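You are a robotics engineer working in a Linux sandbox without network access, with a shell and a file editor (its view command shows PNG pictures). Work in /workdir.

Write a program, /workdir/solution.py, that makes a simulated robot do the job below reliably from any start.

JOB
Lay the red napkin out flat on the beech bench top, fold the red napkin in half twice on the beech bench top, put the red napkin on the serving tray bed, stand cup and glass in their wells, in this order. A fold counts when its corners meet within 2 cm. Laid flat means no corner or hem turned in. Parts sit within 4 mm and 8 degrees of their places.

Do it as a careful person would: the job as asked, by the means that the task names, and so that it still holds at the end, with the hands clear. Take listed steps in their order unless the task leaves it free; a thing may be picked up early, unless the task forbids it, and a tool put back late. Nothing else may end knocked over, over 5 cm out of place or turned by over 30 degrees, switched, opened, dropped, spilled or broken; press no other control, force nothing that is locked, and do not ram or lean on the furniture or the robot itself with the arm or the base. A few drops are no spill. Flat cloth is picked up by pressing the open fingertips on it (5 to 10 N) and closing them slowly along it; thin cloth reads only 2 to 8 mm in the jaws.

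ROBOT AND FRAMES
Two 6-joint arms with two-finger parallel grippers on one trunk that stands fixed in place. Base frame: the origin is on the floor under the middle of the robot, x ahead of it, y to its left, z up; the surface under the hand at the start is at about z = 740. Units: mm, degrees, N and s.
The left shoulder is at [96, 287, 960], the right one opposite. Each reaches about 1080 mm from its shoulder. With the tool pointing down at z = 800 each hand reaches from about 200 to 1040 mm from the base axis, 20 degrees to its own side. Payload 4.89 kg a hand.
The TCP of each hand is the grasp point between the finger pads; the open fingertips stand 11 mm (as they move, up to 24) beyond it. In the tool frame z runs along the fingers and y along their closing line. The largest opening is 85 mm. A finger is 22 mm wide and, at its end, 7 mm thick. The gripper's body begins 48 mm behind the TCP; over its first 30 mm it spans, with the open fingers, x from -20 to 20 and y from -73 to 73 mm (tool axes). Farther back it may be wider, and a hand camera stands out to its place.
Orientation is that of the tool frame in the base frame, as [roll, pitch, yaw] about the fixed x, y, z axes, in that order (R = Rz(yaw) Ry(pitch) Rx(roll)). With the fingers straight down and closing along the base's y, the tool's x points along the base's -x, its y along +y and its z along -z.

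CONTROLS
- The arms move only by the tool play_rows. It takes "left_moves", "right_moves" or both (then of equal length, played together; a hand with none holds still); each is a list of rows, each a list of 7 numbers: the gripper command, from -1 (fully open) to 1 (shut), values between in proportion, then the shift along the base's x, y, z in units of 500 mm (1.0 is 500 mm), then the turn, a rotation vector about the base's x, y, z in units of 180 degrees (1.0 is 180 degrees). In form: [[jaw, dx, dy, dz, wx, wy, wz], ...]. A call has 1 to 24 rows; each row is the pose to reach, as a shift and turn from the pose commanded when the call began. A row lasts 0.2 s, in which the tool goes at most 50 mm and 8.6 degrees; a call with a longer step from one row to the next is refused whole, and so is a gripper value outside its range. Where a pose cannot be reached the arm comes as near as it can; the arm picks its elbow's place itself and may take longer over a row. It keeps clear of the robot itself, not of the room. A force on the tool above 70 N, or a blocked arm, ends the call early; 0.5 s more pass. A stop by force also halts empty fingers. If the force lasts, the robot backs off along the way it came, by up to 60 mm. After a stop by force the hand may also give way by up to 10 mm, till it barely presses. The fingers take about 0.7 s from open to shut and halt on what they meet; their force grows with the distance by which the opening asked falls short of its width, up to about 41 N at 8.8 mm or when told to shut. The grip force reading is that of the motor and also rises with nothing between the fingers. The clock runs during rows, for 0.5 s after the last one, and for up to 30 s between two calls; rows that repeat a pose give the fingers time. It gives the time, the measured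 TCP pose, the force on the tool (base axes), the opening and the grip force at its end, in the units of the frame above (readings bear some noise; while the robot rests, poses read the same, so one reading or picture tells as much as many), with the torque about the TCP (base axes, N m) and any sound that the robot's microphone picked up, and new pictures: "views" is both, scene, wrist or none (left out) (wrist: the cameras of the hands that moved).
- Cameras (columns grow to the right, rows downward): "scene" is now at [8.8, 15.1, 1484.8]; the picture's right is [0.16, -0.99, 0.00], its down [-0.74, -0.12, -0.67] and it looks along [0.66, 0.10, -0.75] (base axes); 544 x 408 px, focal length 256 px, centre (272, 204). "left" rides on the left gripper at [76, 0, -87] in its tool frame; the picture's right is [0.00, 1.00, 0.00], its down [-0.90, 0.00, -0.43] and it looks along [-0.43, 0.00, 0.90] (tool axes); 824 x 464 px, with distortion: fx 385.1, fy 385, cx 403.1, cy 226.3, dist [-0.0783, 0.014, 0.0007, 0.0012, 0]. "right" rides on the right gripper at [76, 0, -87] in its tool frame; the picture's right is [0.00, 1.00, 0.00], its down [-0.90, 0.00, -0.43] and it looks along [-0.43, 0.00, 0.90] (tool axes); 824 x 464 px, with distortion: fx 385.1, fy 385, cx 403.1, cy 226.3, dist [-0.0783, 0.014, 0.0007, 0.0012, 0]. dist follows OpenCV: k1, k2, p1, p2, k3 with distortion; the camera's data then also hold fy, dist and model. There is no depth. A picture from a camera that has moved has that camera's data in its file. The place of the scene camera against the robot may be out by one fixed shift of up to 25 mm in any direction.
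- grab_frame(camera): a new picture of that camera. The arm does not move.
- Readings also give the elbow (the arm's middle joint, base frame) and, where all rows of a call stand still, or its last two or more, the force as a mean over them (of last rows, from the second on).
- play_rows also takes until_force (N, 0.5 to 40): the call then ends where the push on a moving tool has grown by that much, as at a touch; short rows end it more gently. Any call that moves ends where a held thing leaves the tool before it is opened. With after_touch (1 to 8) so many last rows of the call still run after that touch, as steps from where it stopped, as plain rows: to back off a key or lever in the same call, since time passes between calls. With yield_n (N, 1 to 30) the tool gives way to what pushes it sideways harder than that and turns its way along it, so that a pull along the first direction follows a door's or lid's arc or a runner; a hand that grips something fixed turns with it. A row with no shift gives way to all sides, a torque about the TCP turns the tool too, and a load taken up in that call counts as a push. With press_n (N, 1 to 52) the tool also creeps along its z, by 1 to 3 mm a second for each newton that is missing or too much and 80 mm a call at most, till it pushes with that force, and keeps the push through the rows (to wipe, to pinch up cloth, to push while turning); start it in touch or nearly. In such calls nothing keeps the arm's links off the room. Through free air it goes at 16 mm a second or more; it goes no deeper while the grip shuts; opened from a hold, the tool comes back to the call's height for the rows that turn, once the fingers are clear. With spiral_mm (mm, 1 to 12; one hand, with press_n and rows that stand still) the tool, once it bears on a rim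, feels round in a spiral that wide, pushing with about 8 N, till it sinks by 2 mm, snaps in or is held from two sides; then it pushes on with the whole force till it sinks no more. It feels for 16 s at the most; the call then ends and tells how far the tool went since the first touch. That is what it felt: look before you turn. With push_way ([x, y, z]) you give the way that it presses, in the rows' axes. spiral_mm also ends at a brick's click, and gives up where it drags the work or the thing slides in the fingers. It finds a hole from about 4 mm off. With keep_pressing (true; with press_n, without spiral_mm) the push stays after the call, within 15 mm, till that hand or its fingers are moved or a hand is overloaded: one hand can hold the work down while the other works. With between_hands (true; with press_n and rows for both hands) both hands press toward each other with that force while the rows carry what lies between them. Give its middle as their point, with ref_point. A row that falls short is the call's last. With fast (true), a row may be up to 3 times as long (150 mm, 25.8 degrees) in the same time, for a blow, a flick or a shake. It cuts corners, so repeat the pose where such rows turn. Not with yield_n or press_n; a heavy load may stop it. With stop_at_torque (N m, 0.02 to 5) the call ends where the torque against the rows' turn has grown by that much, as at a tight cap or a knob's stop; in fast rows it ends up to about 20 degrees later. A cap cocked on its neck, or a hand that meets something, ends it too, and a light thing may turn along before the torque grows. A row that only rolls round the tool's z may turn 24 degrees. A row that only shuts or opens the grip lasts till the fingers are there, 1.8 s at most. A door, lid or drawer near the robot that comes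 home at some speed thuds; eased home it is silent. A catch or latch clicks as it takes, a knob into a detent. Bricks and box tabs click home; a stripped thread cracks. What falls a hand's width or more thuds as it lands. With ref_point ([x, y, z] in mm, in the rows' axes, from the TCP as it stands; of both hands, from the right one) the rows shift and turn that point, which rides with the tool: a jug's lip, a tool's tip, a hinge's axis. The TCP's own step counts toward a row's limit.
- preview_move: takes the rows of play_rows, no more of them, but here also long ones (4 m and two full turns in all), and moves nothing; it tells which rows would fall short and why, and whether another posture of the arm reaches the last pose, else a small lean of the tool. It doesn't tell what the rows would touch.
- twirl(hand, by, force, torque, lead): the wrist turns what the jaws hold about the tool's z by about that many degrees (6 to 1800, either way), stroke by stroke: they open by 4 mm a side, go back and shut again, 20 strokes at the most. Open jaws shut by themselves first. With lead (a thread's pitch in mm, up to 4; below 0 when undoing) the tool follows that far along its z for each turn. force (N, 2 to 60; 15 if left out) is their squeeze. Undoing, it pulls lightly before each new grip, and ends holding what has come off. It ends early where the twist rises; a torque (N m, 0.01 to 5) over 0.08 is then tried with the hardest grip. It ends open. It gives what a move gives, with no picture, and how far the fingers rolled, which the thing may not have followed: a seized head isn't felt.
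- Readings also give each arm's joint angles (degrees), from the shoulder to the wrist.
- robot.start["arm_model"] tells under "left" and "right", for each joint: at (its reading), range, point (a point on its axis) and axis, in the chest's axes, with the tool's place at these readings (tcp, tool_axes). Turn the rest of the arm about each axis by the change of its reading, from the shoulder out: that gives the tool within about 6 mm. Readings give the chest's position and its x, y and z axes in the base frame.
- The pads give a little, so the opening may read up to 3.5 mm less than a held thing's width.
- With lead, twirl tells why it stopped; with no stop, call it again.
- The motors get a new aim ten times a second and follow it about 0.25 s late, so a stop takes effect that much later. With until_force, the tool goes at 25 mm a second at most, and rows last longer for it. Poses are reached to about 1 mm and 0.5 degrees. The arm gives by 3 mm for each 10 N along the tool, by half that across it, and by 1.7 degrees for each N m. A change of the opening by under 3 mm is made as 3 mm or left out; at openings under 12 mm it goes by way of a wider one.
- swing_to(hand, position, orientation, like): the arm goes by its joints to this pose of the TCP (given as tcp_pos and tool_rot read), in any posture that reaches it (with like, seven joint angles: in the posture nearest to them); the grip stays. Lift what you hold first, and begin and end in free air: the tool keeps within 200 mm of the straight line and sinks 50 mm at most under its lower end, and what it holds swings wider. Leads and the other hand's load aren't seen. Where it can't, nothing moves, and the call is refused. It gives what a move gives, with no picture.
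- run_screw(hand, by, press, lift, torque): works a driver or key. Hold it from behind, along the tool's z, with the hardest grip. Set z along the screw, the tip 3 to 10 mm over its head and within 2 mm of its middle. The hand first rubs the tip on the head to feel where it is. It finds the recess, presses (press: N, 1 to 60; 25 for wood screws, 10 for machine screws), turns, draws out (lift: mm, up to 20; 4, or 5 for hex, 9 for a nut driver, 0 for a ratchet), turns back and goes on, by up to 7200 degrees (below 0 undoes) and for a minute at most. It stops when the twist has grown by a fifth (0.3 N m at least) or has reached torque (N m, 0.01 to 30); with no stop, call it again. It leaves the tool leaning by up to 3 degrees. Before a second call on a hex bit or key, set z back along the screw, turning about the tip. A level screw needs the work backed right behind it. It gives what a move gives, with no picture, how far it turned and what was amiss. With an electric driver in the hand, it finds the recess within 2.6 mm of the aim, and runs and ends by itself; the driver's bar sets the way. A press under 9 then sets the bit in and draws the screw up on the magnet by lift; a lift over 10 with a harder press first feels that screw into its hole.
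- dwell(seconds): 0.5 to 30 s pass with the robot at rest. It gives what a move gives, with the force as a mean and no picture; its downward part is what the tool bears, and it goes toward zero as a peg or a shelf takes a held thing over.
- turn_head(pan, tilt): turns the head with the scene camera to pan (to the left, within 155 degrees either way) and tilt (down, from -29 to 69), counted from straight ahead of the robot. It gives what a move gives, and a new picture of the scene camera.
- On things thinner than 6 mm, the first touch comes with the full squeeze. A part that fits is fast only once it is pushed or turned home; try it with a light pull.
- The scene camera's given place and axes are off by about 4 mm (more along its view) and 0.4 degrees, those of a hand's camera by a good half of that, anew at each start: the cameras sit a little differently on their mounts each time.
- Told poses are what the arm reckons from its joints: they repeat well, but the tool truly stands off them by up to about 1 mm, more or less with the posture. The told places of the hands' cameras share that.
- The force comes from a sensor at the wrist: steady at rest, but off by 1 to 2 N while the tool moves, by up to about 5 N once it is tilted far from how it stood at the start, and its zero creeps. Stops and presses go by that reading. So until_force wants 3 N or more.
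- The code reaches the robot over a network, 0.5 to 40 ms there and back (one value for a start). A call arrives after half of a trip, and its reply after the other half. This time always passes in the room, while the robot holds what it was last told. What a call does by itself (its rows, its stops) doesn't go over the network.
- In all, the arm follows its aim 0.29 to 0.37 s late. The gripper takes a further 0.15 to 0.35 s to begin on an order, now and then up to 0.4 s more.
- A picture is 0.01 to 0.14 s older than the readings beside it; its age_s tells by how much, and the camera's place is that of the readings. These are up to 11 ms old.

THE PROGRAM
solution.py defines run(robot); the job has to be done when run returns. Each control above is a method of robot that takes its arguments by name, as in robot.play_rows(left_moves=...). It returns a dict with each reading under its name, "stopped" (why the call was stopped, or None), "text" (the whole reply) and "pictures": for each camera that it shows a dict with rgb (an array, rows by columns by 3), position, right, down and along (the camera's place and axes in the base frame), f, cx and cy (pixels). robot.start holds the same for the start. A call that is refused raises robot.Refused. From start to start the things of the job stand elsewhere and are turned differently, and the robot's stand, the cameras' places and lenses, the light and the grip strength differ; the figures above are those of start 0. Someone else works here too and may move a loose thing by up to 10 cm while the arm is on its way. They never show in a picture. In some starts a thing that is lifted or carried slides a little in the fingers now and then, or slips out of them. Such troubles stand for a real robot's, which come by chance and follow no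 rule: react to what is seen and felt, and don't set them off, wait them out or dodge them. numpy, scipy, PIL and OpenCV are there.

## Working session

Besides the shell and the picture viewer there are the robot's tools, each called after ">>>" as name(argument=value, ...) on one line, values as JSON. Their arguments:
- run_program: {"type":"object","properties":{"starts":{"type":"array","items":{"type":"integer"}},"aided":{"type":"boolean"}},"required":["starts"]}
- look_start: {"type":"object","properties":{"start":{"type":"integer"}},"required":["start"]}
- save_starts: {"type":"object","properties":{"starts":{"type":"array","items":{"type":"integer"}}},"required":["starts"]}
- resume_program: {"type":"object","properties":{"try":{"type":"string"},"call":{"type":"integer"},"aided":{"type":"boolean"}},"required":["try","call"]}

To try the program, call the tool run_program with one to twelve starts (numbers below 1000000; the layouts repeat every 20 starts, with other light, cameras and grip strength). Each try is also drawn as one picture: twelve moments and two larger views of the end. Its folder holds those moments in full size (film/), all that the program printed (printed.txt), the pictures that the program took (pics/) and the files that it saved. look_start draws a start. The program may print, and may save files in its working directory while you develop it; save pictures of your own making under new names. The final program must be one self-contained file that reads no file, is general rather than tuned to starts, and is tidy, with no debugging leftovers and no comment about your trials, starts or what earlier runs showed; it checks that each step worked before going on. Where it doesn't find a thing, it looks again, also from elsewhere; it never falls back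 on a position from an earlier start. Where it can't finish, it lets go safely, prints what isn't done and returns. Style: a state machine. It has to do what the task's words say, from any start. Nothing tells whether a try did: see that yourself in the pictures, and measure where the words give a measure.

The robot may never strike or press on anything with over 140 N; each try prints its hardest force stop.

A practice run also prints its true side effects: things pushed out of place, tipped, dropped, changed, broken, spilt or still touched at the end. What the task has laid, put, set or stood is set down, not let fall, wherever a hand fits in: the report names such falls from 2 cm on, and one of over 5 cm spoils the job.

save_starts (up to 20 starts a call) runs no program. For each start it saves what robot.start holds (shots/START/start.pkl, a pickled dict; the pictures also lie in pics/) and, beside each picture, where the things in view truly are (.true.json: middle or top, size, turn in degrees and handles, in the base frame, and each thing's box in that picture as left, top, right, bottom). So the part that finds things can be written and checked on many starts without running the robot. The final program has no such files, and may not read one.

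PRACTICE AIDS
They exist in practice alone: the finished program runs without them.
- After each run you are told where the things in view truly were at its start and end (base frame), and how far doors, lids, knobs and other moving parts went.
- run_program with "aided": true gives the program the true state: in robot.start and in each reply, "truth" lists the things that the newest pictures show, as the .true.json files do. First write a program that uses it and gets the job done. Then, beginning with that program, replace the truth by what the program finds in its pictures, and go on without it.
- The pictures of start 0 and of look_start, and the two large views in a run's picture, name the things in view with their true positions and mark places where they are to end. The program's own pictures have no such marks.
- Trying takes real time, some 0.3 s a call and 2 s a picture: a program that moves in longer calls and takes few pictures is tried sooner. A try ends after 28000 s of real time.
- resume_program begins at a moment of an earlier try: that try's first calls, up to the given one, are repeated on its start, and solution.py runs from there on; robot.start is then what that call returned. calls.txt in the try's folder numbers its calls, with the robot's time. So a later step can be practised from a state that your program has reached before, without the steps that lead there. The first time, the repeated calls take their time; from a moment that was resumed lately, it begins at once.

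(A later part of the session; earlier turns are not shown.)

```bash
cd /workdir; cat src/c_plan.py
```

```text
# ------------------------------------------------------------------ planning

class Layout:
    """What stands where on the bench."""

    def __init__(self, bench, tray, vessels):
        self.bench, self.tray, self.vessels = bench, tray, vessels

    def room(self, xy, bare=True):
        """How far the points keep from the bench's edges, the vessels and, if bare, the tray."""
        rooms = [self.bench.depth(xy)]
        rooms += [np.linalg.norm(xy - v.xy, axis=-1) - 110 for v in self.vessels]
        return np.min(rooms + [self.tray.distance(xy)] * bare, axis=0)

    def level(self, xy):
        return Tray.HEIGHT if self.tray.distance(np.asarray(xy[:2])) < 25 else 0.0

    def workplace(self):
        """The middle of the free square, big enough for the open napkin, that suits both hands best."""
        centres = self.bench.grid(10.0).points()
        square = Grid.around((0, 0), 210, 35).points().reshape(-1, 2) + 17.5
        cover = centres[:, :, None] + square * (NAPKIN / 385)
        room = np.minimum(self.bench.depth(cover), self.tray.distance(cover) - 20).min(-1)
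        cost = np.linalg.norm(centres - (600, 0), axis=-1) + 20 * np.maximum(25 - room, 0)
        return centres[np.unravel_index(np.argmin(cost), cost.shape)]


class Lay:
    """A way to lay hanging cloth down: the hands sink while they draw it forward.

    path holds (distance forward, height), from the hanging pose on;
    the trailing edge comes to lie at the distance tail. A neat lay needs bare bench throughout
    and keeps the grips as they are; a rough one needs it only under the trailing edge."""

    def __init__(self, path, tail, width, neat):
        self.path, self.tail, self.width, self.neat = path, tail, width, neat
        self.half = (path[-1][0] - tail) / 2

    def room(self, layout, centre, forward, span):
        lengthwise, crosswise = np.mgrid[-1:1:9j, -1:1:9j].reshape(2, -1, 1)
        half_width = np.where(lengthwise > 0.5, max(self.width, span), self.width) / 2
        points = centre + lengthwise * (self.half + 12) * forward + crosswise * half_width * left_of(forward)
        bare = points if self.neat else points[lengthwise[:, 0] < -0.4]
        return min(layout.room(points, bare=False).min(), layout.room(bare).min())

    def laying(self, grips, centre, forward, turn):
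        """For each hand the poses from the hanging one to the last."""
        ways = {}
        for h, p in grips.items():
            origin = centre - (self.half + self.tail) * forward + turned(p[:2] - middle_of(grips), turn)
            ways[h] = [within_reach(h, pose(origin + s * forward, z, p[3] + turn)) for s, z in self.path]
            if not self.neat:
                for q in ways[h]:
                    q[3] = np.clip(q[3], *Arm(h, q).azimuth + np.array([-150, 150]))
        return ways

    @staticmethod
    def lifting(grips, hanging, turn):
        """The poses that raise the cloth and carry it, with the hands' distance kept, to where it hangs."""
        count = 1 + int(abs(turn) / 15) * (len(grips) - 1)
        ways = {}
        for h, p in grips.items():
            ways[h] = [within_reach(h, at_height(p, 100))]
            first, last = ways[h][-1], hanging[h]
            arm_first, arm_last = p[:2] - middle_of(grips), last[:2] - middle_of(hanging)
            for t in np.arange(1, count + 1) / count:
                bow = turned((1 - t) * arm_first + t * turned(arm_last, -turn), t * turn)
                bow -= (1 - t) * arm_first + t * arm_last
                ways[h].append(within_reach(h, shifted(first + t * (last - first), bow)))
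        return ways

    def plan(self, layout, grips, start, forwards, preferred, check=None):
        """The best free place and direction, or None. forwards are the directions in which the cloth
        may be laid as it is held now, and preferred those that are liked for it in the end."""
        options, workplace = [], layout.workplace()
        span = np.ptp([p[:2] for p in grips.values()], axis=0)
        for angle in np.arange(-180, 180, 15.0):
            forward = heading(angle)
            turn = min((wrap(angle - now) for now in forwards), key=abs) if forwards else 0.0
            for offset in Grid.around((15, 15), 135, 30).points().reshape(-1, 2):
                room = self.room(layout, workplace + offset, forward, norm(span))
                if room > 5:
                    cost = (min(abs(wrap(angle - liked)) for liked in preferred) / 30 + norm(offset) / 100
                            + abs(turn) / 120 + max(25 - room, 0) / 25)
                    options.append([cost, workplace + offset, forward, turn])
        options = sorted(options, key=lambda option: option[0])[:250]
        for option in options:
            option.append(self.laying(grips, *option[1:]))
            option[0] += max(norm(p[4:]) for way in option[4].values() for p in way) / (8 if self.neat else 20)
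        for _, centre, forward, turn, laying in sorted(options, key=lambda option: option[0]):
            if not all(Arm(h, way[k]).is_possible() for h, way in laying.items() for k in (0, -1)):
                continue
            if check and not check(centre, forward):
                continue
            lifting = self.lifting(grips, {h: way[0] for h, way in laying.items()}, turn)
            if Hands.is_free(start, {h: lifting[h] + laying[h] for h in grips}, step=70.0):
                return LayPlan(lifting, laying, centre, forward)
        return None


LayPlan = collections.namedtuple("LayPlan", "lifting laying centre forward")

FROM_A_TIP = Lay(((0, 510), (30, 460), (430, 30), (480, 10)), tail=45, width=220, neat=False)
FROM_A_HEAP = Lay(((0, 400), (30, 345), (350, 30), (400, 10)), tail=45, width=330, neat=False)
FROM_A_HEM = Lay(((0, 365), (25, 328), (333, 30), (368, 6)), tail=35, width=355, neat=True)


def stance(grips, middle, height, turn, lean=(0.0, 0.0)):
    """The grips, turned together and as upright as the reach allows, at another place."""
    return {h: within_reach(h, pose(middle + turned(p[:2] - middle_of(grips), turn), height, p[3] + turn, lean))
            for h, p in grips.items()}


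class Doubling:
    """The first fold. The napkin hangs double from the middles of two sides, before the bench's edge,
    and is drawn in over that edge, so that nothing tucks under."""
    MARGIN = 70.0

    def __init__(self, edge, y):
        self.edge, self.hem = edge, np.array([edge + self.MARGIN, y])
        self.corners = {h: self.hem + (0, SIDE[h] * NAPKIN / 2) for h in HANDS}

    def ground(self):
        return Grid((self.edge + 20, self.hem[1] - 180), self.hem + (200, 190), 20).points()

    def lifting(self, grips):
        turn = wrap(90 - bearing(grips["left"][:2] - grips["right"][:2]))
        return [stance(grips, middle_of(grips), 100, 0), stance(grips, middle_of(grips), 215, 0),
                stance(grips, (self.edge - 30, self.hem[1]), 215, turn)]

    def drawing(self, hanging):
        return [stance(hanging, (self.edge + x, self.hem[1]), z, 0, (-lean, 0)) for x, z, lean in (
            (-30, 55, 0), (60, 40, 15), (self.MARGIN + 140, 25, 15), (self.MARGIN + 162, 9, 15))]

    def is_feasible(self, grips):
        lifting = self.lifting(grips)
        return Hands.is_free(grips, ways_through(lifting + self.drawing(lifting[-1])), step=70.0)


class Strip:
    """The doubled napkin, as the hand that is to take its near open corner has it:
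    along runs from the near end to the far one, and across from the hems to the fold."""

    def __init__(self, hand, corners):
        self.hand, self.corners = hand, np.array(corners)
        self.near_open, self.near_fold, self.far_open, self.far_fold = self.corners
        self.along = unit(self.far_fold - self.near_fold + self.far_open - self.near_open)
        self.across, self.centre = -SIDE[hand] * left_of(self.along), self.corners.mean(0)
        self.lengths = (self.corners[2:] - self.corners[:2]) @ self.along
        self.widths = (self.corners[1::2] - self.corners[::2]) @ self.across

    @classmethod
    def planned(cls, hand, corner, direction):
        along = heading(direction) * (NAPKIN + 4)
        across = -SIDE[hand] * left_of(along) / 2
        return cls(hand, [corner, corner + across, corner + along, corner + along + across])

    @classmethod
    def seen(cls, hand, quad, edge, before):
        """The hems face the robot. A corner that hangs over the edge follows from the shape seen before."""
        first = int(np.argmax(quad.sides[:2] + quad.sides[2:]))
        across = max((-left_of(quad.along(k)) for k in (first, first + 2)), key=lambda outward: outward[0])
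        along = SIDE[hand] * left_of(across)
        corners = [quad.corners[np.argmax(quad.corners @ (a * along + b * across))] for a in (-1, 1) for b in (-1, 1)]
        if corners[0][0] < edge + 15:
            turn = bearing(corners[1] - corners[3]) - bearing(before.near_fold - before.far_fold)
            corners[0] = np.mean(corners[1:], axis=0) + turned(before.near_open - before.corners[1:].mean(0), turn)
        return cls(hand, corners)

    def sliding(self, goal):
        """The stances in which both hands press on the strip and take it to the goal, and the ground that it sweeps."""
        turn, stances, ground = wrap(bearing(goal.along) - bearing(self.along)), [], []
        border = np.linspace(self.corners, self.corners[[1, 3, 0, 2]], 12).reshape(-1, 2) - self.centre
        for share in np.linspace(0, 1, 9):
            centre = self.centre + share * (goal.centre - self.centre)
            leftward = turned(SIDE[self.hand] * self.along, share * turn)
            yaw = SIDE[self.hand] * wrap(SIDE[self.hand] * bearing(self.along) - 90) + share * turn
            stances.append({h: within_reach(h, pose(centre + SIDE[h] * 102 * leftward, 0, yaw - SIDE[h] * 90))
                            for h in HANDS})
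            ground += [centre + turned(point, share * turn) for point in border]
        return stances, np.array(ground)


class PageTurn:
    """The second fold. One hand takes both layers of the corner that hangs over the bench's edge between its
    jaws, the other pinches the fold at the same end, and they turn that half over like the page of a book."""
    OVERHANG, SLANT, BITE, GAP = 47.0, 28.0, 24.0, 66.0
    CLOSING = ((-18, 58), (-6, 46), (0, 30), (3, 14), (5, 0), (5, 0), (5, 0), (5, 0))     # height, opening
    ARC = ((0.08, 35, 0.03), (0.25, 90, 0.25), (0.48, 150, 0.5), (0.7, 105, 0.75), (0.9, 42, 0.97), (1, 0, 1))

    def __init__(self, strip, edge):
        self.strip, self.hand, self.helper = strip, strip.hand, other(strip.hand)
        self.side, self.overhang = SIDE[strip.hand], edge - strip.near_open[0]
        self.pointing, self.lean = heading(-81 * self.side), np.interp(edge, (290, 330), (38, 45))
        self.reach = (min(25, self.overhang - 19) - self.BITE * strip.across[0]) / max(strip.along[0], 0.5)
        self.bite = strip.near_open + self.reach * strip.along + self.BITE * strip.across
        self.pinch = nearest_yaw(self.helper, pose(
            strip.near_fold + 18 * strip.along - 12 * strip.across, 0, bearing(strip.along)))
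        self.pinch = within_reach(self.helper, self.pinch)

    def jaws(self, short, height, gap=GAP):
        """The leaning hand's pose, with its lower fingertip at this height and this far short of the bite."""
        (c, s), shortening = heading(self.lean), 13 * (gap / OPEN) ** 2.4
        return pose(self.bite + (gap / 2 * c + shortening * s - short) * self.pointing,
                    height + gap / 2 * s - shortening * c,
                    bearing(self.pointing) - 90 * self.side, self.lean * self.pointing)

    def approach(self):
        return [self.jaws(*place) for place in ((55, 90), (55, 20), (45, -36), (0, -36))]

    def held(self):
        """Both hands with the cloth in their jaws, and some slack between them."""
        return {self.hand: shifted(self.jaws(0, 15, 0), 14 * self.strip.across), self.helper: self.pinch}

    def turning(self, first):
        strip, stances = self.strip, []
        pointing = bearing(strip.across) + 15 * self.side
        last = {self.hand: pose(strip.far_open + (self.BITE + V.get('lv', 2)) * strip.across - (self.reach + V.get('lu', 3)) * strip.along, 14,
                                pointing + 90 * self.side, 50 * heading(pointing)),
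                self.helper: within_reach(self.helper, pose(strip.far_fold - 8 * strip.along - 24 * strip.across,
                                                            14, first[self.helper][3] - 170 * self.side))}
        for h, p in last.items():
            p[3] += np.clip(Arm(h, p).roll, -164, 164) - Arm(h, p).roll
        for share, height, turn in self.ARC:
            stances.append({h: first[h] + np.repeat([share, turn], 3) * (last[h] - first[h]) for h in HANDS})
            for p in stances[-1].values():
                p[2] = max(p[2], BENCH_Z + height)
            stances[-1][self.helper][:2] -= 15 * min(1, 8 * turn * (1 - turn)) * strip.across
        return stances

    def leaving(self, last):
        """The stances in which the jaws open, the lower finger keeping its place, and then draw back."""
        corner, fold = last[self.hand], last[self.helper]
        pointing = unit(corner[4:])
        return [{self.hand: shifted(corner, ahead * pointing, z), self.helper: shifted(fold, up=up)}
                for ahead, z, up in ((0, 1, 2), (3, 5, 4), (6, 9, 4), (7, 10, 4), (7, 10, 4), (7, 10, 4),
                                     (-30, 16, 30), (-55, 45, 60), (-60, 80, 90))]

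    def pin(self, last):
        """Where the helper holds the layers down, beside the other hand's jaws."""
        inward = unit(self.strip.across - 0.45 * self.strip.along)
        return within_reach(self.helper, pose(last[self.hand][:2] + V.get('pin', 38) * inward, 0,
                                              last[self.helper][3], -16 * self.strip.across))

    def is_feasible(self):
        waiting = {self.hand: self.approach()[0], self.helper: at_height(self.pinch, 100)}
        stances = [{**waiting, self.hand: p} for p in self.approach()] + [self.held()] + self.turning(self.held())
        return (39 < self.overhang < 58 and abs(self.side * bearing(self.strip.along) - self.SLANT) < 11
                and all(Arm(h, p).is_possible() for h, p in waiting.items())
                and Hands.is_free(waiting, ways_through(stances), step=70.0, test=Arm.is_reachable))


def plan_folds(layout):
    """Where to make the first fold, and where to lay the strip for the second, with most room to spare."""
    edge, options = layout.bench.low[0], []

    def room(ground):
        ground = ground.reshape(-1, 2)
        return layout.room(np.c_[np.maximum(ground[:, 0], edge + 60), ground[:, 1]]).min()

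    doublings = [(room(d.ground()), d) for d in (Doubling(edge, y) for y in np.arange(-300, 201, 20.0))]
    for hand, y in itertools.product(HANDS, np.arange(-200, 201, 20.0)):
        goal = Strip.planned(hand, np.array([edge - PageTurn.OVERHANG, y]), SIDE[hand] * PageTurn.SLANT)
        for spare, doubling in doublings:
            if spare > 5 and abs(doubling.hem[1] - y) < 260:
                cost = (300 * (hand != V.get('face', 'left')) + abs(y + 60 * SIDE[hand]) + abs(doubling.hem[1] - y) / 4
                        + abs(doubling.hem[1]) / 4 + 4 * max(30 - spare, 0) + 4 * max(45 - room(goal.corners), 0))
                options.append((cost, doubling, goal))
    for _, doubling, goal in sorted(options, key=lambda option: option[0]):
        stances, ground = Strip.planned(goal.hand, doubling.corners[other(goal.hand)], 90 * SIDE[goal.hand]).sliding(goal)
        nearby = (Strip.planned(goal.hand, goal.near_open + (0, aside), bearing(goal.along) + turn)
                  for aside, turn in ((0, 0), (-18, 5), (18, -5)))
        if (room(ground) > 15 and all(PageTurn(strip, edge).is_feasible() for strip in nearby)
                and Hands.is_free(stances[0], ways_through(stances), step=70.0)):
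            return doubling, goal
    raise Setback("no room for the folds")


def grip_at(hand, xy, yaw, lean=(0.0, 0.0)):
    """A pose with both fingertips on the bench, leaning along the jaws if the reach needs it; or None."""
    for swing in (0, 8, -8, 16, -16, 24, -24):
        p = nearest_yaw(hand, pose(xy, 0, yaw, lean + swing * heading(yaw)))
        if all(Arm(hand, at_height(p, z)).is_possible() for z in (0, HOVER)) and Arm(hand, p).spare_reach() > 5:
            return p
    return None


def pairs_of_grips(a, b):
    """The ways in which the hands can stand at these two points, their jaws closing across the line between;
    where they stand close, they lean apart."""
    options = []
    for (left, right), turns in itertools.product(((a, b), (b, a)), itertools.product((0, 180), repeat=2)):
        inward = unit(right - left)
        for lean in (0, 6, 11, 16):
            grips = {"left": grip_at("left", left, bearing(inward) + turns[0], lean * inward),
                     "right": grip_at("right", right, bearing(-inward) + turns[1], -lean * inward)}
            room = clearance(*grips.values()) if all(p is not None for p in grips.values()) else 0
            if room > Hands.ROOM + 5:
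                cost = (sum(norm(p[4:]) for p in grips.values()) / 8 + sum(turns) / 400
                        + (right[1] - left[1]) / 300 + max(60 - room, 0) / 60)
                options.append((cost, grips))
                break
    return [grips for _, grips in sorted(options, key=lambda option: option[0])]


def hem_grips(quad, k, extra=(0.0, 0.0)):
    """Pairs of grips on side k of the napkin, a little way in from its corners."""
    shares = ((42 + extra[0]) / quad.sides[k], 1 - (42 + extra[1]) / quad.sides[k])
    return pairs_of_grips(*[quad.on_side(k, share) + 12 * left_of(quad.along(k)) for share in shares])[:4]


def middle_grips(quad):
    """Pairs of grips at the middles of two opposite sides; first those that lie across before the robot."""
    return [grips for k in np.argsort([abs(quad.along(k)[1]) for k in (0, 1)]) for grips in pairs_of_grips(
        *[quad.on_side(side) + V.get('in1', 14) * left_of(quad.along(side)) for side in (k, k + 2)])[:4]]


def way_between(a, b, allowed):
    """The shortest way from a to b, straight or with one bend, all of whose points are allowed; or None."""
    bends = np.vstack([(a + b) / 2, Grid((280, -500), (1000, 900), 25).points().reshape(-1, 2)])
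    shares = np.linspace(0, 1, 30)[:, None, None]
    legs = np.concatenate([a + shares * (bends - a), bends + shares * (b - bends)])
    lengths = np.linalg.norm(bends - a, axis=1) + np.linalg.norm(bends - b, axis=1)
    lengths[~allowed(legs).all(0)] = np.inf
    return legs[:, np.argmin(lengths)] if np.isfinite(lengths.min()) else None


def tow_ways(layout, grip, centre):
    """Ways for the fingers that draw the folded napkin by one corner onto the tray's bed, best first.
    The napkin follows like a trailer, so each is a curve that ends along one of the bed's diagonals."""
    reach, facing = norm(grip - centre), unit(grip - centre)
    t = np.linspace(0, 1, 40)[:, None]
    weights = np.hstack([(1 - t) ** 3, 3 * t * (1 - t) ** 2, 3 * t * t * (1 - t), t ** 3])
    options, bed = [], layout.tray.at(Tray.BED)
    if norm(centre - bed) < 70:
        arriving = heading(bearing(facing) + wrap(layout.tray.yaw + 45 - bearing(facing), 90))
        return [(np.linspace(grip, bed + (reach + 5) * arriving, 6), np.zeros(6))]
    for angle, first, last in itertools.product((45, 135, 225, 315), (80, 160, 300), (150, 250, 400, 550)):
        arriving, behind = heading(layout.tray.yaw + angle), 0.45 * reach
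        a, b = centre - behind * facing, bed - (behind + 46) * arriving
        track = np.vstack([weights @ [a, a + first * facing, b - last * arriving, b],
                           b + np.outer([20, 40], arriving)])
        steps = np.gradient(track, axis=0)
        lengths = np.linalg.norm(steps, axis=1)
        angles = np.unwrap(np.arctan2(steps[:, 1], steps[:, 0]))
        angles[0] += np.radians(wrap(bearing(facing) - np.degrees(angles[0])))
        ahead = np.c_[np.cos(angles), np.sin(angles)]
        fingers = track + (behind + reach) * ahead
        sharpest = np.max(np.abs(np.gradient(angles)) / lengths)
        room = min(layout.room(track + behind * ahead, bare=False).min() - 70,
                   layout.room(fingers, bare=False).min())
        if room > 0 and sharpest < 1 / 25:
            options.append((lengths.sum() + 30000 * sharpest, fingers, np.degrees(angles - angles[0])))
    return [option[1:] for option in sorted(options, key=lambda option: option[0])]


def plan_tow(layout, spot, centre, most_turn):
    """The left hand's grip at this spot of the folded napkin and its way to the tray; twice None without one."""
    for (fingers, turns), side in itertools.product(tow_ways(layout, spot, centre), (0, 180)):
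        grip = grip_at("left", spot, bearing(spot - centre) + side)
        if grip is not None and np.abs(np.diff(turns)).sum() < most_turn:
            way = [within_reach("left", pose(xy, 32, grip[3] + turn)) for xy, turn in zip(fingers, turns)]
            way = way[:-2] + [at_height(way[-2], 26), at_height(way[-1], 16)]
            if Hands.is_free({**Hands.REST, "left": grip}, {"left": way}):
                return grip, way
    return None, None


def tow_start(layout, centre, direction):
    """A free place near the folded napkin, and a direction for its closed corner, from which a short tow is possible."""
    options = []
    for offset, turn in itertools.product(Grid.around((25, 25), 175, 50).points().reshape(-1, 2), (0, 30, -30)):
        place = centre + offset
        toward = bearing(layout.tray.at(Tray.BED) - place) + turn
        if layout.room(place) > 135:
            options.append((norm(offset) + abs(turn) + abs(wrap(toward - direction)) / 2, place, toward))
    for _, place, toward in sorted(options, key=lambda option: option[0])[:40]:
        if plan_tow(layout, place + 100 * heading(toward), place, 100)[0] is not None:
            return place, toward
    raise Setback("no way onto the tray")
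```

```bash
cd /workdir; cat src/e_job.py
```

```text
# ------------------------------------------------------------------ the state machine

class Job(Worker):
    """Each state is a method that does one step and returns the next state."""
    MOST_SETBACKS, MOST_STEPS, MOST_SECONDS = 14, 120, 2400

    def __init__(self, robot):
        super().__init__(robot)
        self.calibrated = set()
        self.surveys = self.picks = self.relays = self.mends = self.folds = self.nudges = 0
        self.swept = self.napkin_served = False
        self.cloth = self.quad = self.strip = self.strip_goal = self.page = None
        self.closed_corner = heading(0)

    def run(self, state):
        setbacks = 0
        for _ in range(self.MOST_STEPS):
            log('==', state.__name__, self.hands.reading['time_s'])  #dev
            if state.__name__ == V.get('stop') or self.hands.reading['time_s'] > V.get('limit', 2000) or setbacks > V.get('setbacks', 99): break  #dev
            try:
                state = state()
            except Setback as setback:
                print(f"{state.__name__}: {setback}")
                log('SETBACK', setback)  #dev
                setbacks += 1
                if isinstance(setback, Missed) and self.misses < 3:
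                    state = state if any(self.hands.holding.values()) else self.look_at_napkin
                else:
                    state = self.recover
            if state is None or setbacks > self.MOST_SETBACKS or self.hands.reading["time_s"] > self.MOST_SECONDS:
                break
        self.finish()

    def finish(self):
        try:
            self.let_go()
            self.hands.travel(Hands.REST)
        except Setback as setback:
            print(f"finish: {setback}")
        undone = [what for what, done in (
            ("fold the napkin twice", self.folds == 2), ("put the napkin on the tray", self.napkin_served),
            ("stand the cup in its well", self.cup.served), ("stand the glass in its well", self.glass.served))
            if not done]
        print("Not done: " + "; ".join(undone) if undone else "Done.")

    def recover(self):
        if "napkin" in self.hands.holding.values() and self.folds < 2:
            self.folds = 0
        self.misses = 0
        self.let_go()
        return self.survey

    def survey(self):
        """Looks over the whole bench with both hands, each time from other places, and finds everything on it."""
        hands, pictures = self.hands, []
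        ahead, *sides = ((0, 450, -170), (30, 350, -230), (-20, 410, -100))[self.surveys % 3]
        self.surveys += 1
        for x, back in ((510 + ahead, 25), (630 + ahead, 0)):
            hands.travel({h: looking_down((x, y), 480, 0, back) for h, y in zip(HANDS, sides)})
            pictures += [hands.picture(h) for h in HANDS]
        bench = self.layout.bench if self.layout else Bench(pictures)
        Arm.walls = bench.high
        self.layout = Layout(bench, Tray.find(pictures, bench), (self.cup, self.glass))
        self.cloth = Cloth(pictures, bench, bench.grid(3.0))
        self.napkin_xy = self.cloth.centre
        grid = bench.grid(1.5)
        points = grid.points()
        allowed = ((bench.depth(points) > 15) * (self.cloth.grid.sample(np.float32(self.cloth.mask), points) < 0.5)
                   * np.where(self.layout.tray.distance(points) < 0, 0.7, 1.0))
        for vessel in (self.cup, self.glass):
            if vessel.xy is None:
                vessel.xy = vessel.search(pictures, grid, allowed)
                if vessel.xy is None:
                    raise Setback(f"the {vessel.name} was not found")
                vessel.parked = False
                vessel.floor = 0.0 if self.layout.tray.distance(vessel.xy) > 0 else 10.0
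            allowed *= np.linalg.norm(points - vessel.xy, axis=-1) > 45
        log('layout', bench.low, bench.high, self.layout.tray.centre, self.layout.tray.yaw, self.cup.xy, self.glass.xy, self.napkin_xy, self.layout.workplace())  #dev
        return self.prepare

    def prepare(self):
        """Calibrates each hand's camera once, and then goes on with whatever is still to do."""
        glass = self.glass
        if "left" not in self.calibrated:
            try:
                self.locate_tray()
            except Setback:
                self.layout.tray = Tray(self.layout.tray.centre, self.layout.tray.yaw + 180)
                self.locate_tray()
            self.calibrate("left", self.layout.tray.at(glass.well), Tray.HEIGHT, glass.trace_well)
            self.calibrated.add("left")
        if "right" not in self.calibrated:
            near, glass.xy = glass.xy, None
            glass.xy = self.calibrate("right", near, glass.height, glass.trace)
            self.calibrated.add("right")
        if self.napkin_served:
            return self.serve_vessel
        return self.clear_workplace

    def clear_workplace(self):
        """Stands the cup and the glass aside, where the left hand can fetch them later."""
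        in_the_way = [v for v in self.layout.vessels
                      if not v.parked and (v.floor > 0 or norm(v.xy - self.layout.workplace()) < 480)]
        for vessel in sorted(in_the_way, key=lambda v: norm(v.xy - Arm.base_of("left")[:2])):
            self.locate(vessel)
            for hand in HANDS:
                way = self.parking_way(hand, vessel, self.cloth)
                if way is not None:
                    self.move_vessel(hand, vessel, way, 0.0)
                    vessel.parked = hand == "left"
                    return self.clear_workplace
        if in_the_way:
            raise Setback("no way to stand the cup and the glass aside")
        return self.look_at_napkin

    def look_at_napkin(self):
        if self.folds == 2 and self.layout.tray.distance(self.napkin_xy) < -40:
            return self.check_served
        return (self.inspect, self.check_first_fold, self.check_second_fold)[self.folds]

    # --- laying the napkin flat

    def inspect(self):
        """Decides from the napkin's outline whether it lies flat, and else how to get it so."""
        self.folds = 0
        self.cloth = self.see_napkin()
        quad = self.quad = Quad(self.cloth)
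        share, shortest, bluntest = quad.area / NAPKIN ** 2, quad.sides.min(), quad.bluntness.max()
        log('quad share', round(share, 3), 'sides', quad.sides, 'diag', quad.diagonals, 'blunt', quad.bluntness, 'dents', quad.dents, 'corners', quad.corners.round().tolist())  #dev
        truth(self.hands, 'inspected')  #dev
        swept, self.swept = self.swept, False
        if share > 0.95 and quad.dents.max() < 24 and self.layout.room(quad.corners).min() > 0:
            slack = min(self.mends, 4)
            if share > 0.98 - 0.004 * slack and shortest > NAPKIN - 18 - 3 * slack and bluntest < 7.5 + slack:
                return self.first_fold
            if bluntest > 7.5 and not swept:
                return self.smooth_corners
            self.mends += 1
        if share > 0.55 and self.relays < 6:
            return self.relay
        self.relays = 0
        return self.open_heap

    def open_heap(self):
        """Lifts the heap by the ends of one of its sides, first that with a loose flap, and lays it down."""
        cloth, tips = self.cloth, self.quad.tips
        flap = cloth.flap() if self.picks == 0 else None
        a, b = flap or max(zip(tips, np.roll(tips, -1, 0)), key=lambda ends: (
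            min(norm(ends[0] - ends[1]), 330) - 100 * unit(np.mean(ends, axis=0) - cloth.centre) @ self.laid_toward))
        if norm(b - a) < (175 if flap else 205):
            return self.draw_out
        along = unit(b - a)
        inward = left_of(along) * np.sign(left_of(along) @ (cloth.centre - a))
        points = [cloth.border(end + way * 24 * along, inward) + 13 * inward for end, way in ((a, 1), (b, -1))]
        if flap:
            points[0] = a - 18 * cloth.outward(a)
        upright = [grips for grips in pairs_of_grips(*points) if max(norm(p[4:]) for p in grips.values()) < 9]
        grips, plan = self.plan_pair(upright[:4], lambda grips: FROM_A_HEAP.plan(
            self.layout, grips, grips, [bearing(inward), bearing(-inward)], [0, 180]))
        if plan is None:
            shift, turn = self.layout.workplace() - cloth.centre, wrap(90 - bearing(along), 180)
            if norm(shift) < 40 and abs(turn) < 20:
                return self.draw_out
            self.slide(cloth.centre + 30 * unit(shift), shift, turn, self.layout.level(cloth.centre), cloth)
            return self.inspect
        log('heap ends', a, b, plan.centre, bearing(plan.forward), bearing(-inward))  #dev
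        self.pinch(grips, 42, expected=cloth)
        self.picks += 1
        self.lay(plan, taut=NAPKIN - 15 if flap else None)
        self.release(HANDS, 46)
        return self.inspect

    def draw_out(self):
        """Lifts a small heap with one hand, a folded one by its open corner, and lays it down at full length."""
        cloth = self.cloth
        tip = cloth.outline[np.argmin(cloth.outline @ self.closed_corner)]
        outward = cloth.outward(tip)
        self.picks += 1
        self.closed_corner = turned(self.closed_corner, 90)
        for h, grip in self.single_grips(tip - 30 * outward, left_of(outward)):
            start = {**Hands.REST, h: at_height(grip, HOVER)}
            plan = FROM_A_TIP.plan(self.layout, {h: grip}, start, None, [90, -90])
            if plan and self.hands.route(start) is not None:
                self.hands.travel(start)
                self.pinch({h: grip}, 40, expected=cloth)
                self.lay(plan)
                self.release([h], 46)
                self.laid_toward = np.zeros(2)
                return self.inspect
        raise Setback("no way to lift the napkin")

    def relay(self):
        """Takes the best hem, rather the one that trailed last, and lays the napkin down afresh, the same side up."""
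        quad = self.quad
        flaws = quad.bluntness + np.roll(quad.bluntness, -1) + quad.dents / 2 + np.abs(quad.sides - NAPKIN) / 3
        flaws -= [20 * left_of(quad.along(k)) @ self.laid_toward for k in range(4)]

        def near_hem_in_reach(centre, forward):
            inward = heading(wrap(bearing(forward), 90))
            options = pairs_of_grips(*[centre - 175 * inward + way * 135 * left_of(inward) for way in (1, -1)])
            return bool(options) and max(norm(p[4:]) for p in options[0].values()) < 9

        for k in np.argsort(flaws):
            options = hem_grips(quad, k, np.roll(np.maximum(quad.bluntness - 4, 0), -k))
            grips, plan = self.plan_pair(options, lambda grips: FROM_A_HEM.plan(
                self.layout, grips, grips, [bearing(quad.along(k)) - 90], [0, 180], near_hem_in_reach))
            if plan:
                log('relay side', k, flaws, plan.centre, bearing(plan.forward))  #dev
                self.pinch(grips, 40, expected=self.cloth)
                self.relays += 1
                self.lay(plan, taut=norm(grips["left"][:2] - grips["right"][:2]) + NAPKIN + 2 - quad.sides[k])
                self.release(HANDS, 40)
                if V.get('iron'):
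                    truth(self.hands, 'unironed')  #dev
                    self.iron()
                return self.inspect
        return self.open_heap

    def smooth_corners(self):
        self.swept = True
        for corner in self.quad.corners[self.quad.bluntness > 7.5]:
            self.sweep(corner, unit(corner - self.quad.centre))
        return self.inspect

    # --- folding

    def first_fold(self):
        """Lifts the napkin by the middles of two sides and lays it down double."""
        hands = self.hands
        doubling, self.strip_goal = plan_folds(self.layout)
        grips, feasible = self.plan_pair(middle_grips(self.quad), doubling.is_feasible)
        if not feasible:
            return self.relay
        log('F1 plan', doubling.hem, self.strip_goal.hand, self.strip_goal.near_open, grips)  #dev
        truth(hands, 'flat')  #dev
        self.pinch(grips, V.get('op1', 40), expected=self.cloth)
        truth(hands, 'pinch1')  #dev
        hands.move(ways_through(doubling.lifting(grips)), step=35.0)
        self.check_cloth_held()
        self.stretch(NAPKIN + 2 - 2 * V.get('in1', 14))
        truth(hands, 'hang')  #dev
        self.napkin_xy, self.laid_toward = doubling.hem + (NAPKIN / 4, 0), heading(0)
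        drawing = doubling.drawing(hands.poses())
        hands.move(ways_through(drawing[:1]), step=30.0)
        hands.move(ways_through(drawing[1:]), step=20.0)
        self.check_cloth_held()
        self.release(HANDS, 30)
        self.folds, self.nudges, self.strip = 1, 0, self.strip_goal
        return self.check_first_fold

    def check_first_fold(self):
        """Layers that are out of line make the strip longer or wider. A good one goes to the bench's edge."""
        edge = self.layout.bench.low[0]
        self.cloth = self.see_napkin(height=380.0, cell=1.0)
        quad = Quad(self.cloth)
        strip = self.strip = Strip.seen(self.strip_goal.hand, quad, edge, self.strip)
        self.page = PageTurn(strip, edge)
        log('fold1 lengths', strip.lengths, 'widths', strip.widths, 'share', round(quad.area / NAPKIN ** 2, 3), 'blunt', quad.bluntness, 'dents', quad.dents, 'corners', strip.corners.round().tolist(), 'overhang', round(self.page.overhang), 'slant', round(bearing(strip.along)))  #dev
        truth(self.hands, 'FOLD1')  #dev
        if (np.abs(strip.lengths - NAPKIN - 4).max() > 22 or np.abs(strip.widths - NAPKIN / 2).max() > 15
                or self.nudges > 4):
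            print("check_first_fold: the corners do not meet")
            return self.inspect
        if self.page.is_feasible():
            return self.take_corner
        self.nudges += 1
        self.push(strip.sliding(self.strip_goal)[0], 76.0, 14.0, expected=self.cloth)
        self.napkin_xy = self.strip_goal.centre
        return self.check_first_fold

    def take_corner(self):
        """Slips one finger under the corner that hangs over the edge, and closes the other on it."""
        hands, page = self.hands, self.page
        hand, approach = page.hand, page.approach()
        hands.travel({hand: approach[0], page.helper: at_height(page.pinch, 100)}, gap=page.GAP)
        self.confirm(page.helper, self.cloth)
        self.nudges += 1
        hands.move({hand: approach[1:2]}, short=True)
        if hands.move({hand: approach[2:]}, step=6.0, short=True, until_force=8):
            self.layout.bench.low[0] -= 4
            hands.move({hand: [shifted(hands.pose(hand), (-6, 0)), page.jaws(55, -20), approach[0]]}, short=True)
            raise Missed("the fingers met the bench's edge")
        hands.picture(hand)  #dev
        hands.play({hand: [page.jaws(0, *step) for step in page.CLOSING]}, {hand: [gap for _, gap in page.CLOSING]})
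        show(hands, 'pinched')  #dev
        if hands.gap(hand) < 1.0:
            hands.move({hand: [page.jaws(0, 5)] * 2 + approach[1::-1]}, gap=page.GAP, short=True)
            raise Missed("the fingers closed on nothing")
        hands.holding[hand] = "napkin"
        truth(hands, 'corner')  #dev
        hands.move({hand: [page.held()[hand]]}, short=True)
        return self.second_fold

    def second_fold(self):
        """Pinches the fold with the other hand and turns the near half over onto the far one."""
        hands, page = self.hands, self.page
        self.pinch({page.helper: page.pinch}, 44, force=6.0)
        truth(hands, 'both')  #dev
        stances = page.turning(hands.poses())
        hands.move(ways_through(stances[:-1]), step=25.0, short=True)
        truth(hands, 'near')  #dev
        hands.picture(page.hand)  #dev
        drift = self.drift_of(page.helper, page.strip.far_open, -page.strip.along, page.strip.across)
        last = {h: shifted(p, drift) for h, p in stances[-1].items()}
        hands.move(ways_through([last]), step=12.0, short=True)
        truth(hands, 'down')  #dev
        show(hands, 'landed')  #dev
        self.check_cloth_held()
        if V.get('pin', 38):
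            pin = page.pin(last)
            hands.holding[page.helper] = None
            hands.move({page.helper: [shifted(last[page.helper], up=up) for up in (2, 4, 4, 30, 50)]}, gap=30.0, short=True)
            hands.move({page.helper: [at_height(pin, 55)]}, gap=0.0, short=True)
            truth(hands, 'spine')  #dev
            hands.picture(page.helper)  #dev
            hands.move({page.helper: [at_height(pin, 9)]}, step=15.0, short=True)
            hands.grip([page.helper], [0.0] * 5, press_n=3, keep_pressing=True)
            truth(hands, 'pinned')  #dev
            show(hands, 'pinned')  #dev
            hands.holding[page.hand] = None
            leaving = [stance[page.hand] for stance in page.leaving(last)]
            hands.play({page.hand: leaving}, {page.hand: [12, 22] + [V.get('op2', 30)] * (len(leaving) - 2)})
            truth(hands, 'freed')  #dev
            hands.move({page.helper: [at_height(pin, HOVER)]}, short=True)
        else:
            hands.holding = {h: None for h in HANDS}
            leaving = page.leaving(last)
            hands.play(ways_through(leaving), {h: [12, 22] + [30] * (len(leaving) - 2) for h in HANDS})
        self.napkin_xy = page.strip.centre + NAPKIN / 4 * page.strip.along
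        self.folds, self.nudges, self.closed_corner = 2, 0, unit(page.strip.across - page.strip.along)
        return self.press_corner if V.get('pressc') else self.check_second_fold

    def drift_of(self, hand, corner, first, second):
        """How far this corner has been dragged since the napkin was last seen whole; nothing if it is hidden."""
        try:
            drift = self.see_corner(hand, corner, first, second) - self.cloth.corner(corner, first, second)
            log('  far corner', corner, self.cloth.corner(corner, first, second))  #dev
        except Setback:
            return np.zeros(2)
        log('  drift', drift)  #dev
        return drift * (norm(drift) < 25)

    def press_corner(self):
        """Presses the open corner down, where its layers tend to stand up."""
        self.see_square(0.0)
        tip = self.quad.tips[np.argmin(self.quad.corners @ self.closed_corner)]
        for h, grip in self.single_grips(tip + 17 * self.closed_corner, self.closed_corner)[:1]:
            self.press({h: grip}, 8.0, 4.0, self.cloth, force=10.0)
            self.hands.move({h: [at_height(grip, HOVER)]}, short=True)
        return self.check_second_fold

    def see_square(self, level):
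        """Looks at the folded napkin and tells whether it is a square no larger than its layers in line make it."""
        self.cloth = self.see_napkin(height=320.0, cell=1.0, level=level + 3)
        quad = self.quad = Quad(self.cloth)
        log('fold2 sides', quad.sides, 'share', round(quad.area / NAPKIN ** 2, 3), 'blunt', quad.bluntness, 'dents', quad.dents, 'corners', quad.corners.round().tolist())  #dev
        truth(self.hands, 'SERVED' if level else 'FOLD2')  #dev
        return np.abs(quad.sides - NAPKIN / 2).max() < V.get('tol', 35)

    def check_second_fold(self):
        if self.see_square(0.0):
            return self.serve_napkin
        print("check_second_fold: the corners do not meet")
        return self.inspect

    # --- serving

    def serve_napkin(self):
        """Draws the folded napkin onto the tray's bed by its closed corner, once that points toward the tray."""
        hands, quad = self.hands, self.quad
        self.locate_tray()
        lead = V.get('lead', -1)
        k = int(np.argmax(lead * quad.corners @ self.closed_corner))
        facing = unit(quad.corner(k) - quad.centre)
        spot = quad.tips[k] - V.get('tin', 22) * facing if lead > 0 else quad.corner(k) - V.get('tin', 32) * facing
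        grip, way = plan_tow(self.layout, spot, quad.centre, V.get('most_turn', 130))
        if grip is None:
            centre, direction = tow_start(self.layout, quad.centre, bearing(facing))
            turn = wrap(direction - bearing(facing))
            log('pre-turn', centre - quad.centre, turn)  #dev
            self.slide(quad.centre, centre - quad.centre, turn, 4.0, self.cloth)
            self.closed_corner = lead * heading(direction)
            return self.check_second_fold
        log('tow', len(way), 'turn', round(way[-1][3] - grip[3]))  #dev
        hands.travel({**Hands.REST, "left": at_height(grip, Hands.TRAVEL_HEIGHT)})
        self.pinch({"left": grip}, V.get("top", 56 if lead > 0 else 76), expected=self.cloth)
        truth(hands, 'towgrip')  #dev
        hands.picture('left')  #dev
        try:
            hands.move({"left": way}, step=25.0)
        finally:
            self.closed_corner = lead * turned(facing, hands.pose("left")[3] - grip[3])
        self.check_cloth_held()
        truth(hands, 'towed')  #dev
        self.release(["left"], V.get('rel', 56))
        self.napkin_xy = self.layout.tray.at(Tray.BED)
        return self.check_served

    def check_served(self):
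        """The napkin has to lie, still folded, within the bed's rims."""
        if not self.see_square(Tray.FLOOR):
            print("check_served: the napkin has come undone")
            return self.inspect
        tray = self.layout.tray
        beyond = np.abs((self.cloth.outline - tray.at(Tray.BED)) @ tray.axes.T).max() - Tray.BED_HALF
        off = self.cloth.centre - tray.at(Tray.BED); log('served off', off, 'along/left', np.array([off @ self.closed_corner, off @ left_of(self.closed_corner)]), 'turn', round(wrap(cv2.minAreaRect(np.float32(self.cloth.outline))[2] - tray.yaw, 90), 1), 'beyond', round(beyond))  #dev
        if beyond > 2 + 4 * self.nudges:
            self.nudges += 1
            return self.serve_napkin
        self.napkin_served = True
        return self.serve_vessel

    def serve_vessel(self):
        """Stands the cup, and then the glass, in its well."""
        vessel = next((v for v in (self.cup, self.glass) if not v.served), None)
        if vessel is None:
            return None
        if vessel.floor == 0:
            self.locate_tray()
        well = self.layout.tray.at(vessel.well)
        self.locate(vessel, ["left"])
        way = self.carry_way("left", vessel, well, self.cloth)
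        if way is None:
            raise Setback(f"no way to carry the {vessel.name}")
        self.move_vessel("left", vessel, way, Tray.FLOOR)
        self.locate(vessel, ["left"])
        log('vessel off', vessel.xy - well)  #dev
        vessel.served = norm(vessel.xy - well) < 3
        return self.serve_vessel


def run(robot):
    V.update(variant())  #dev
    job = Job(robot)
    job.run(job.survey)
```

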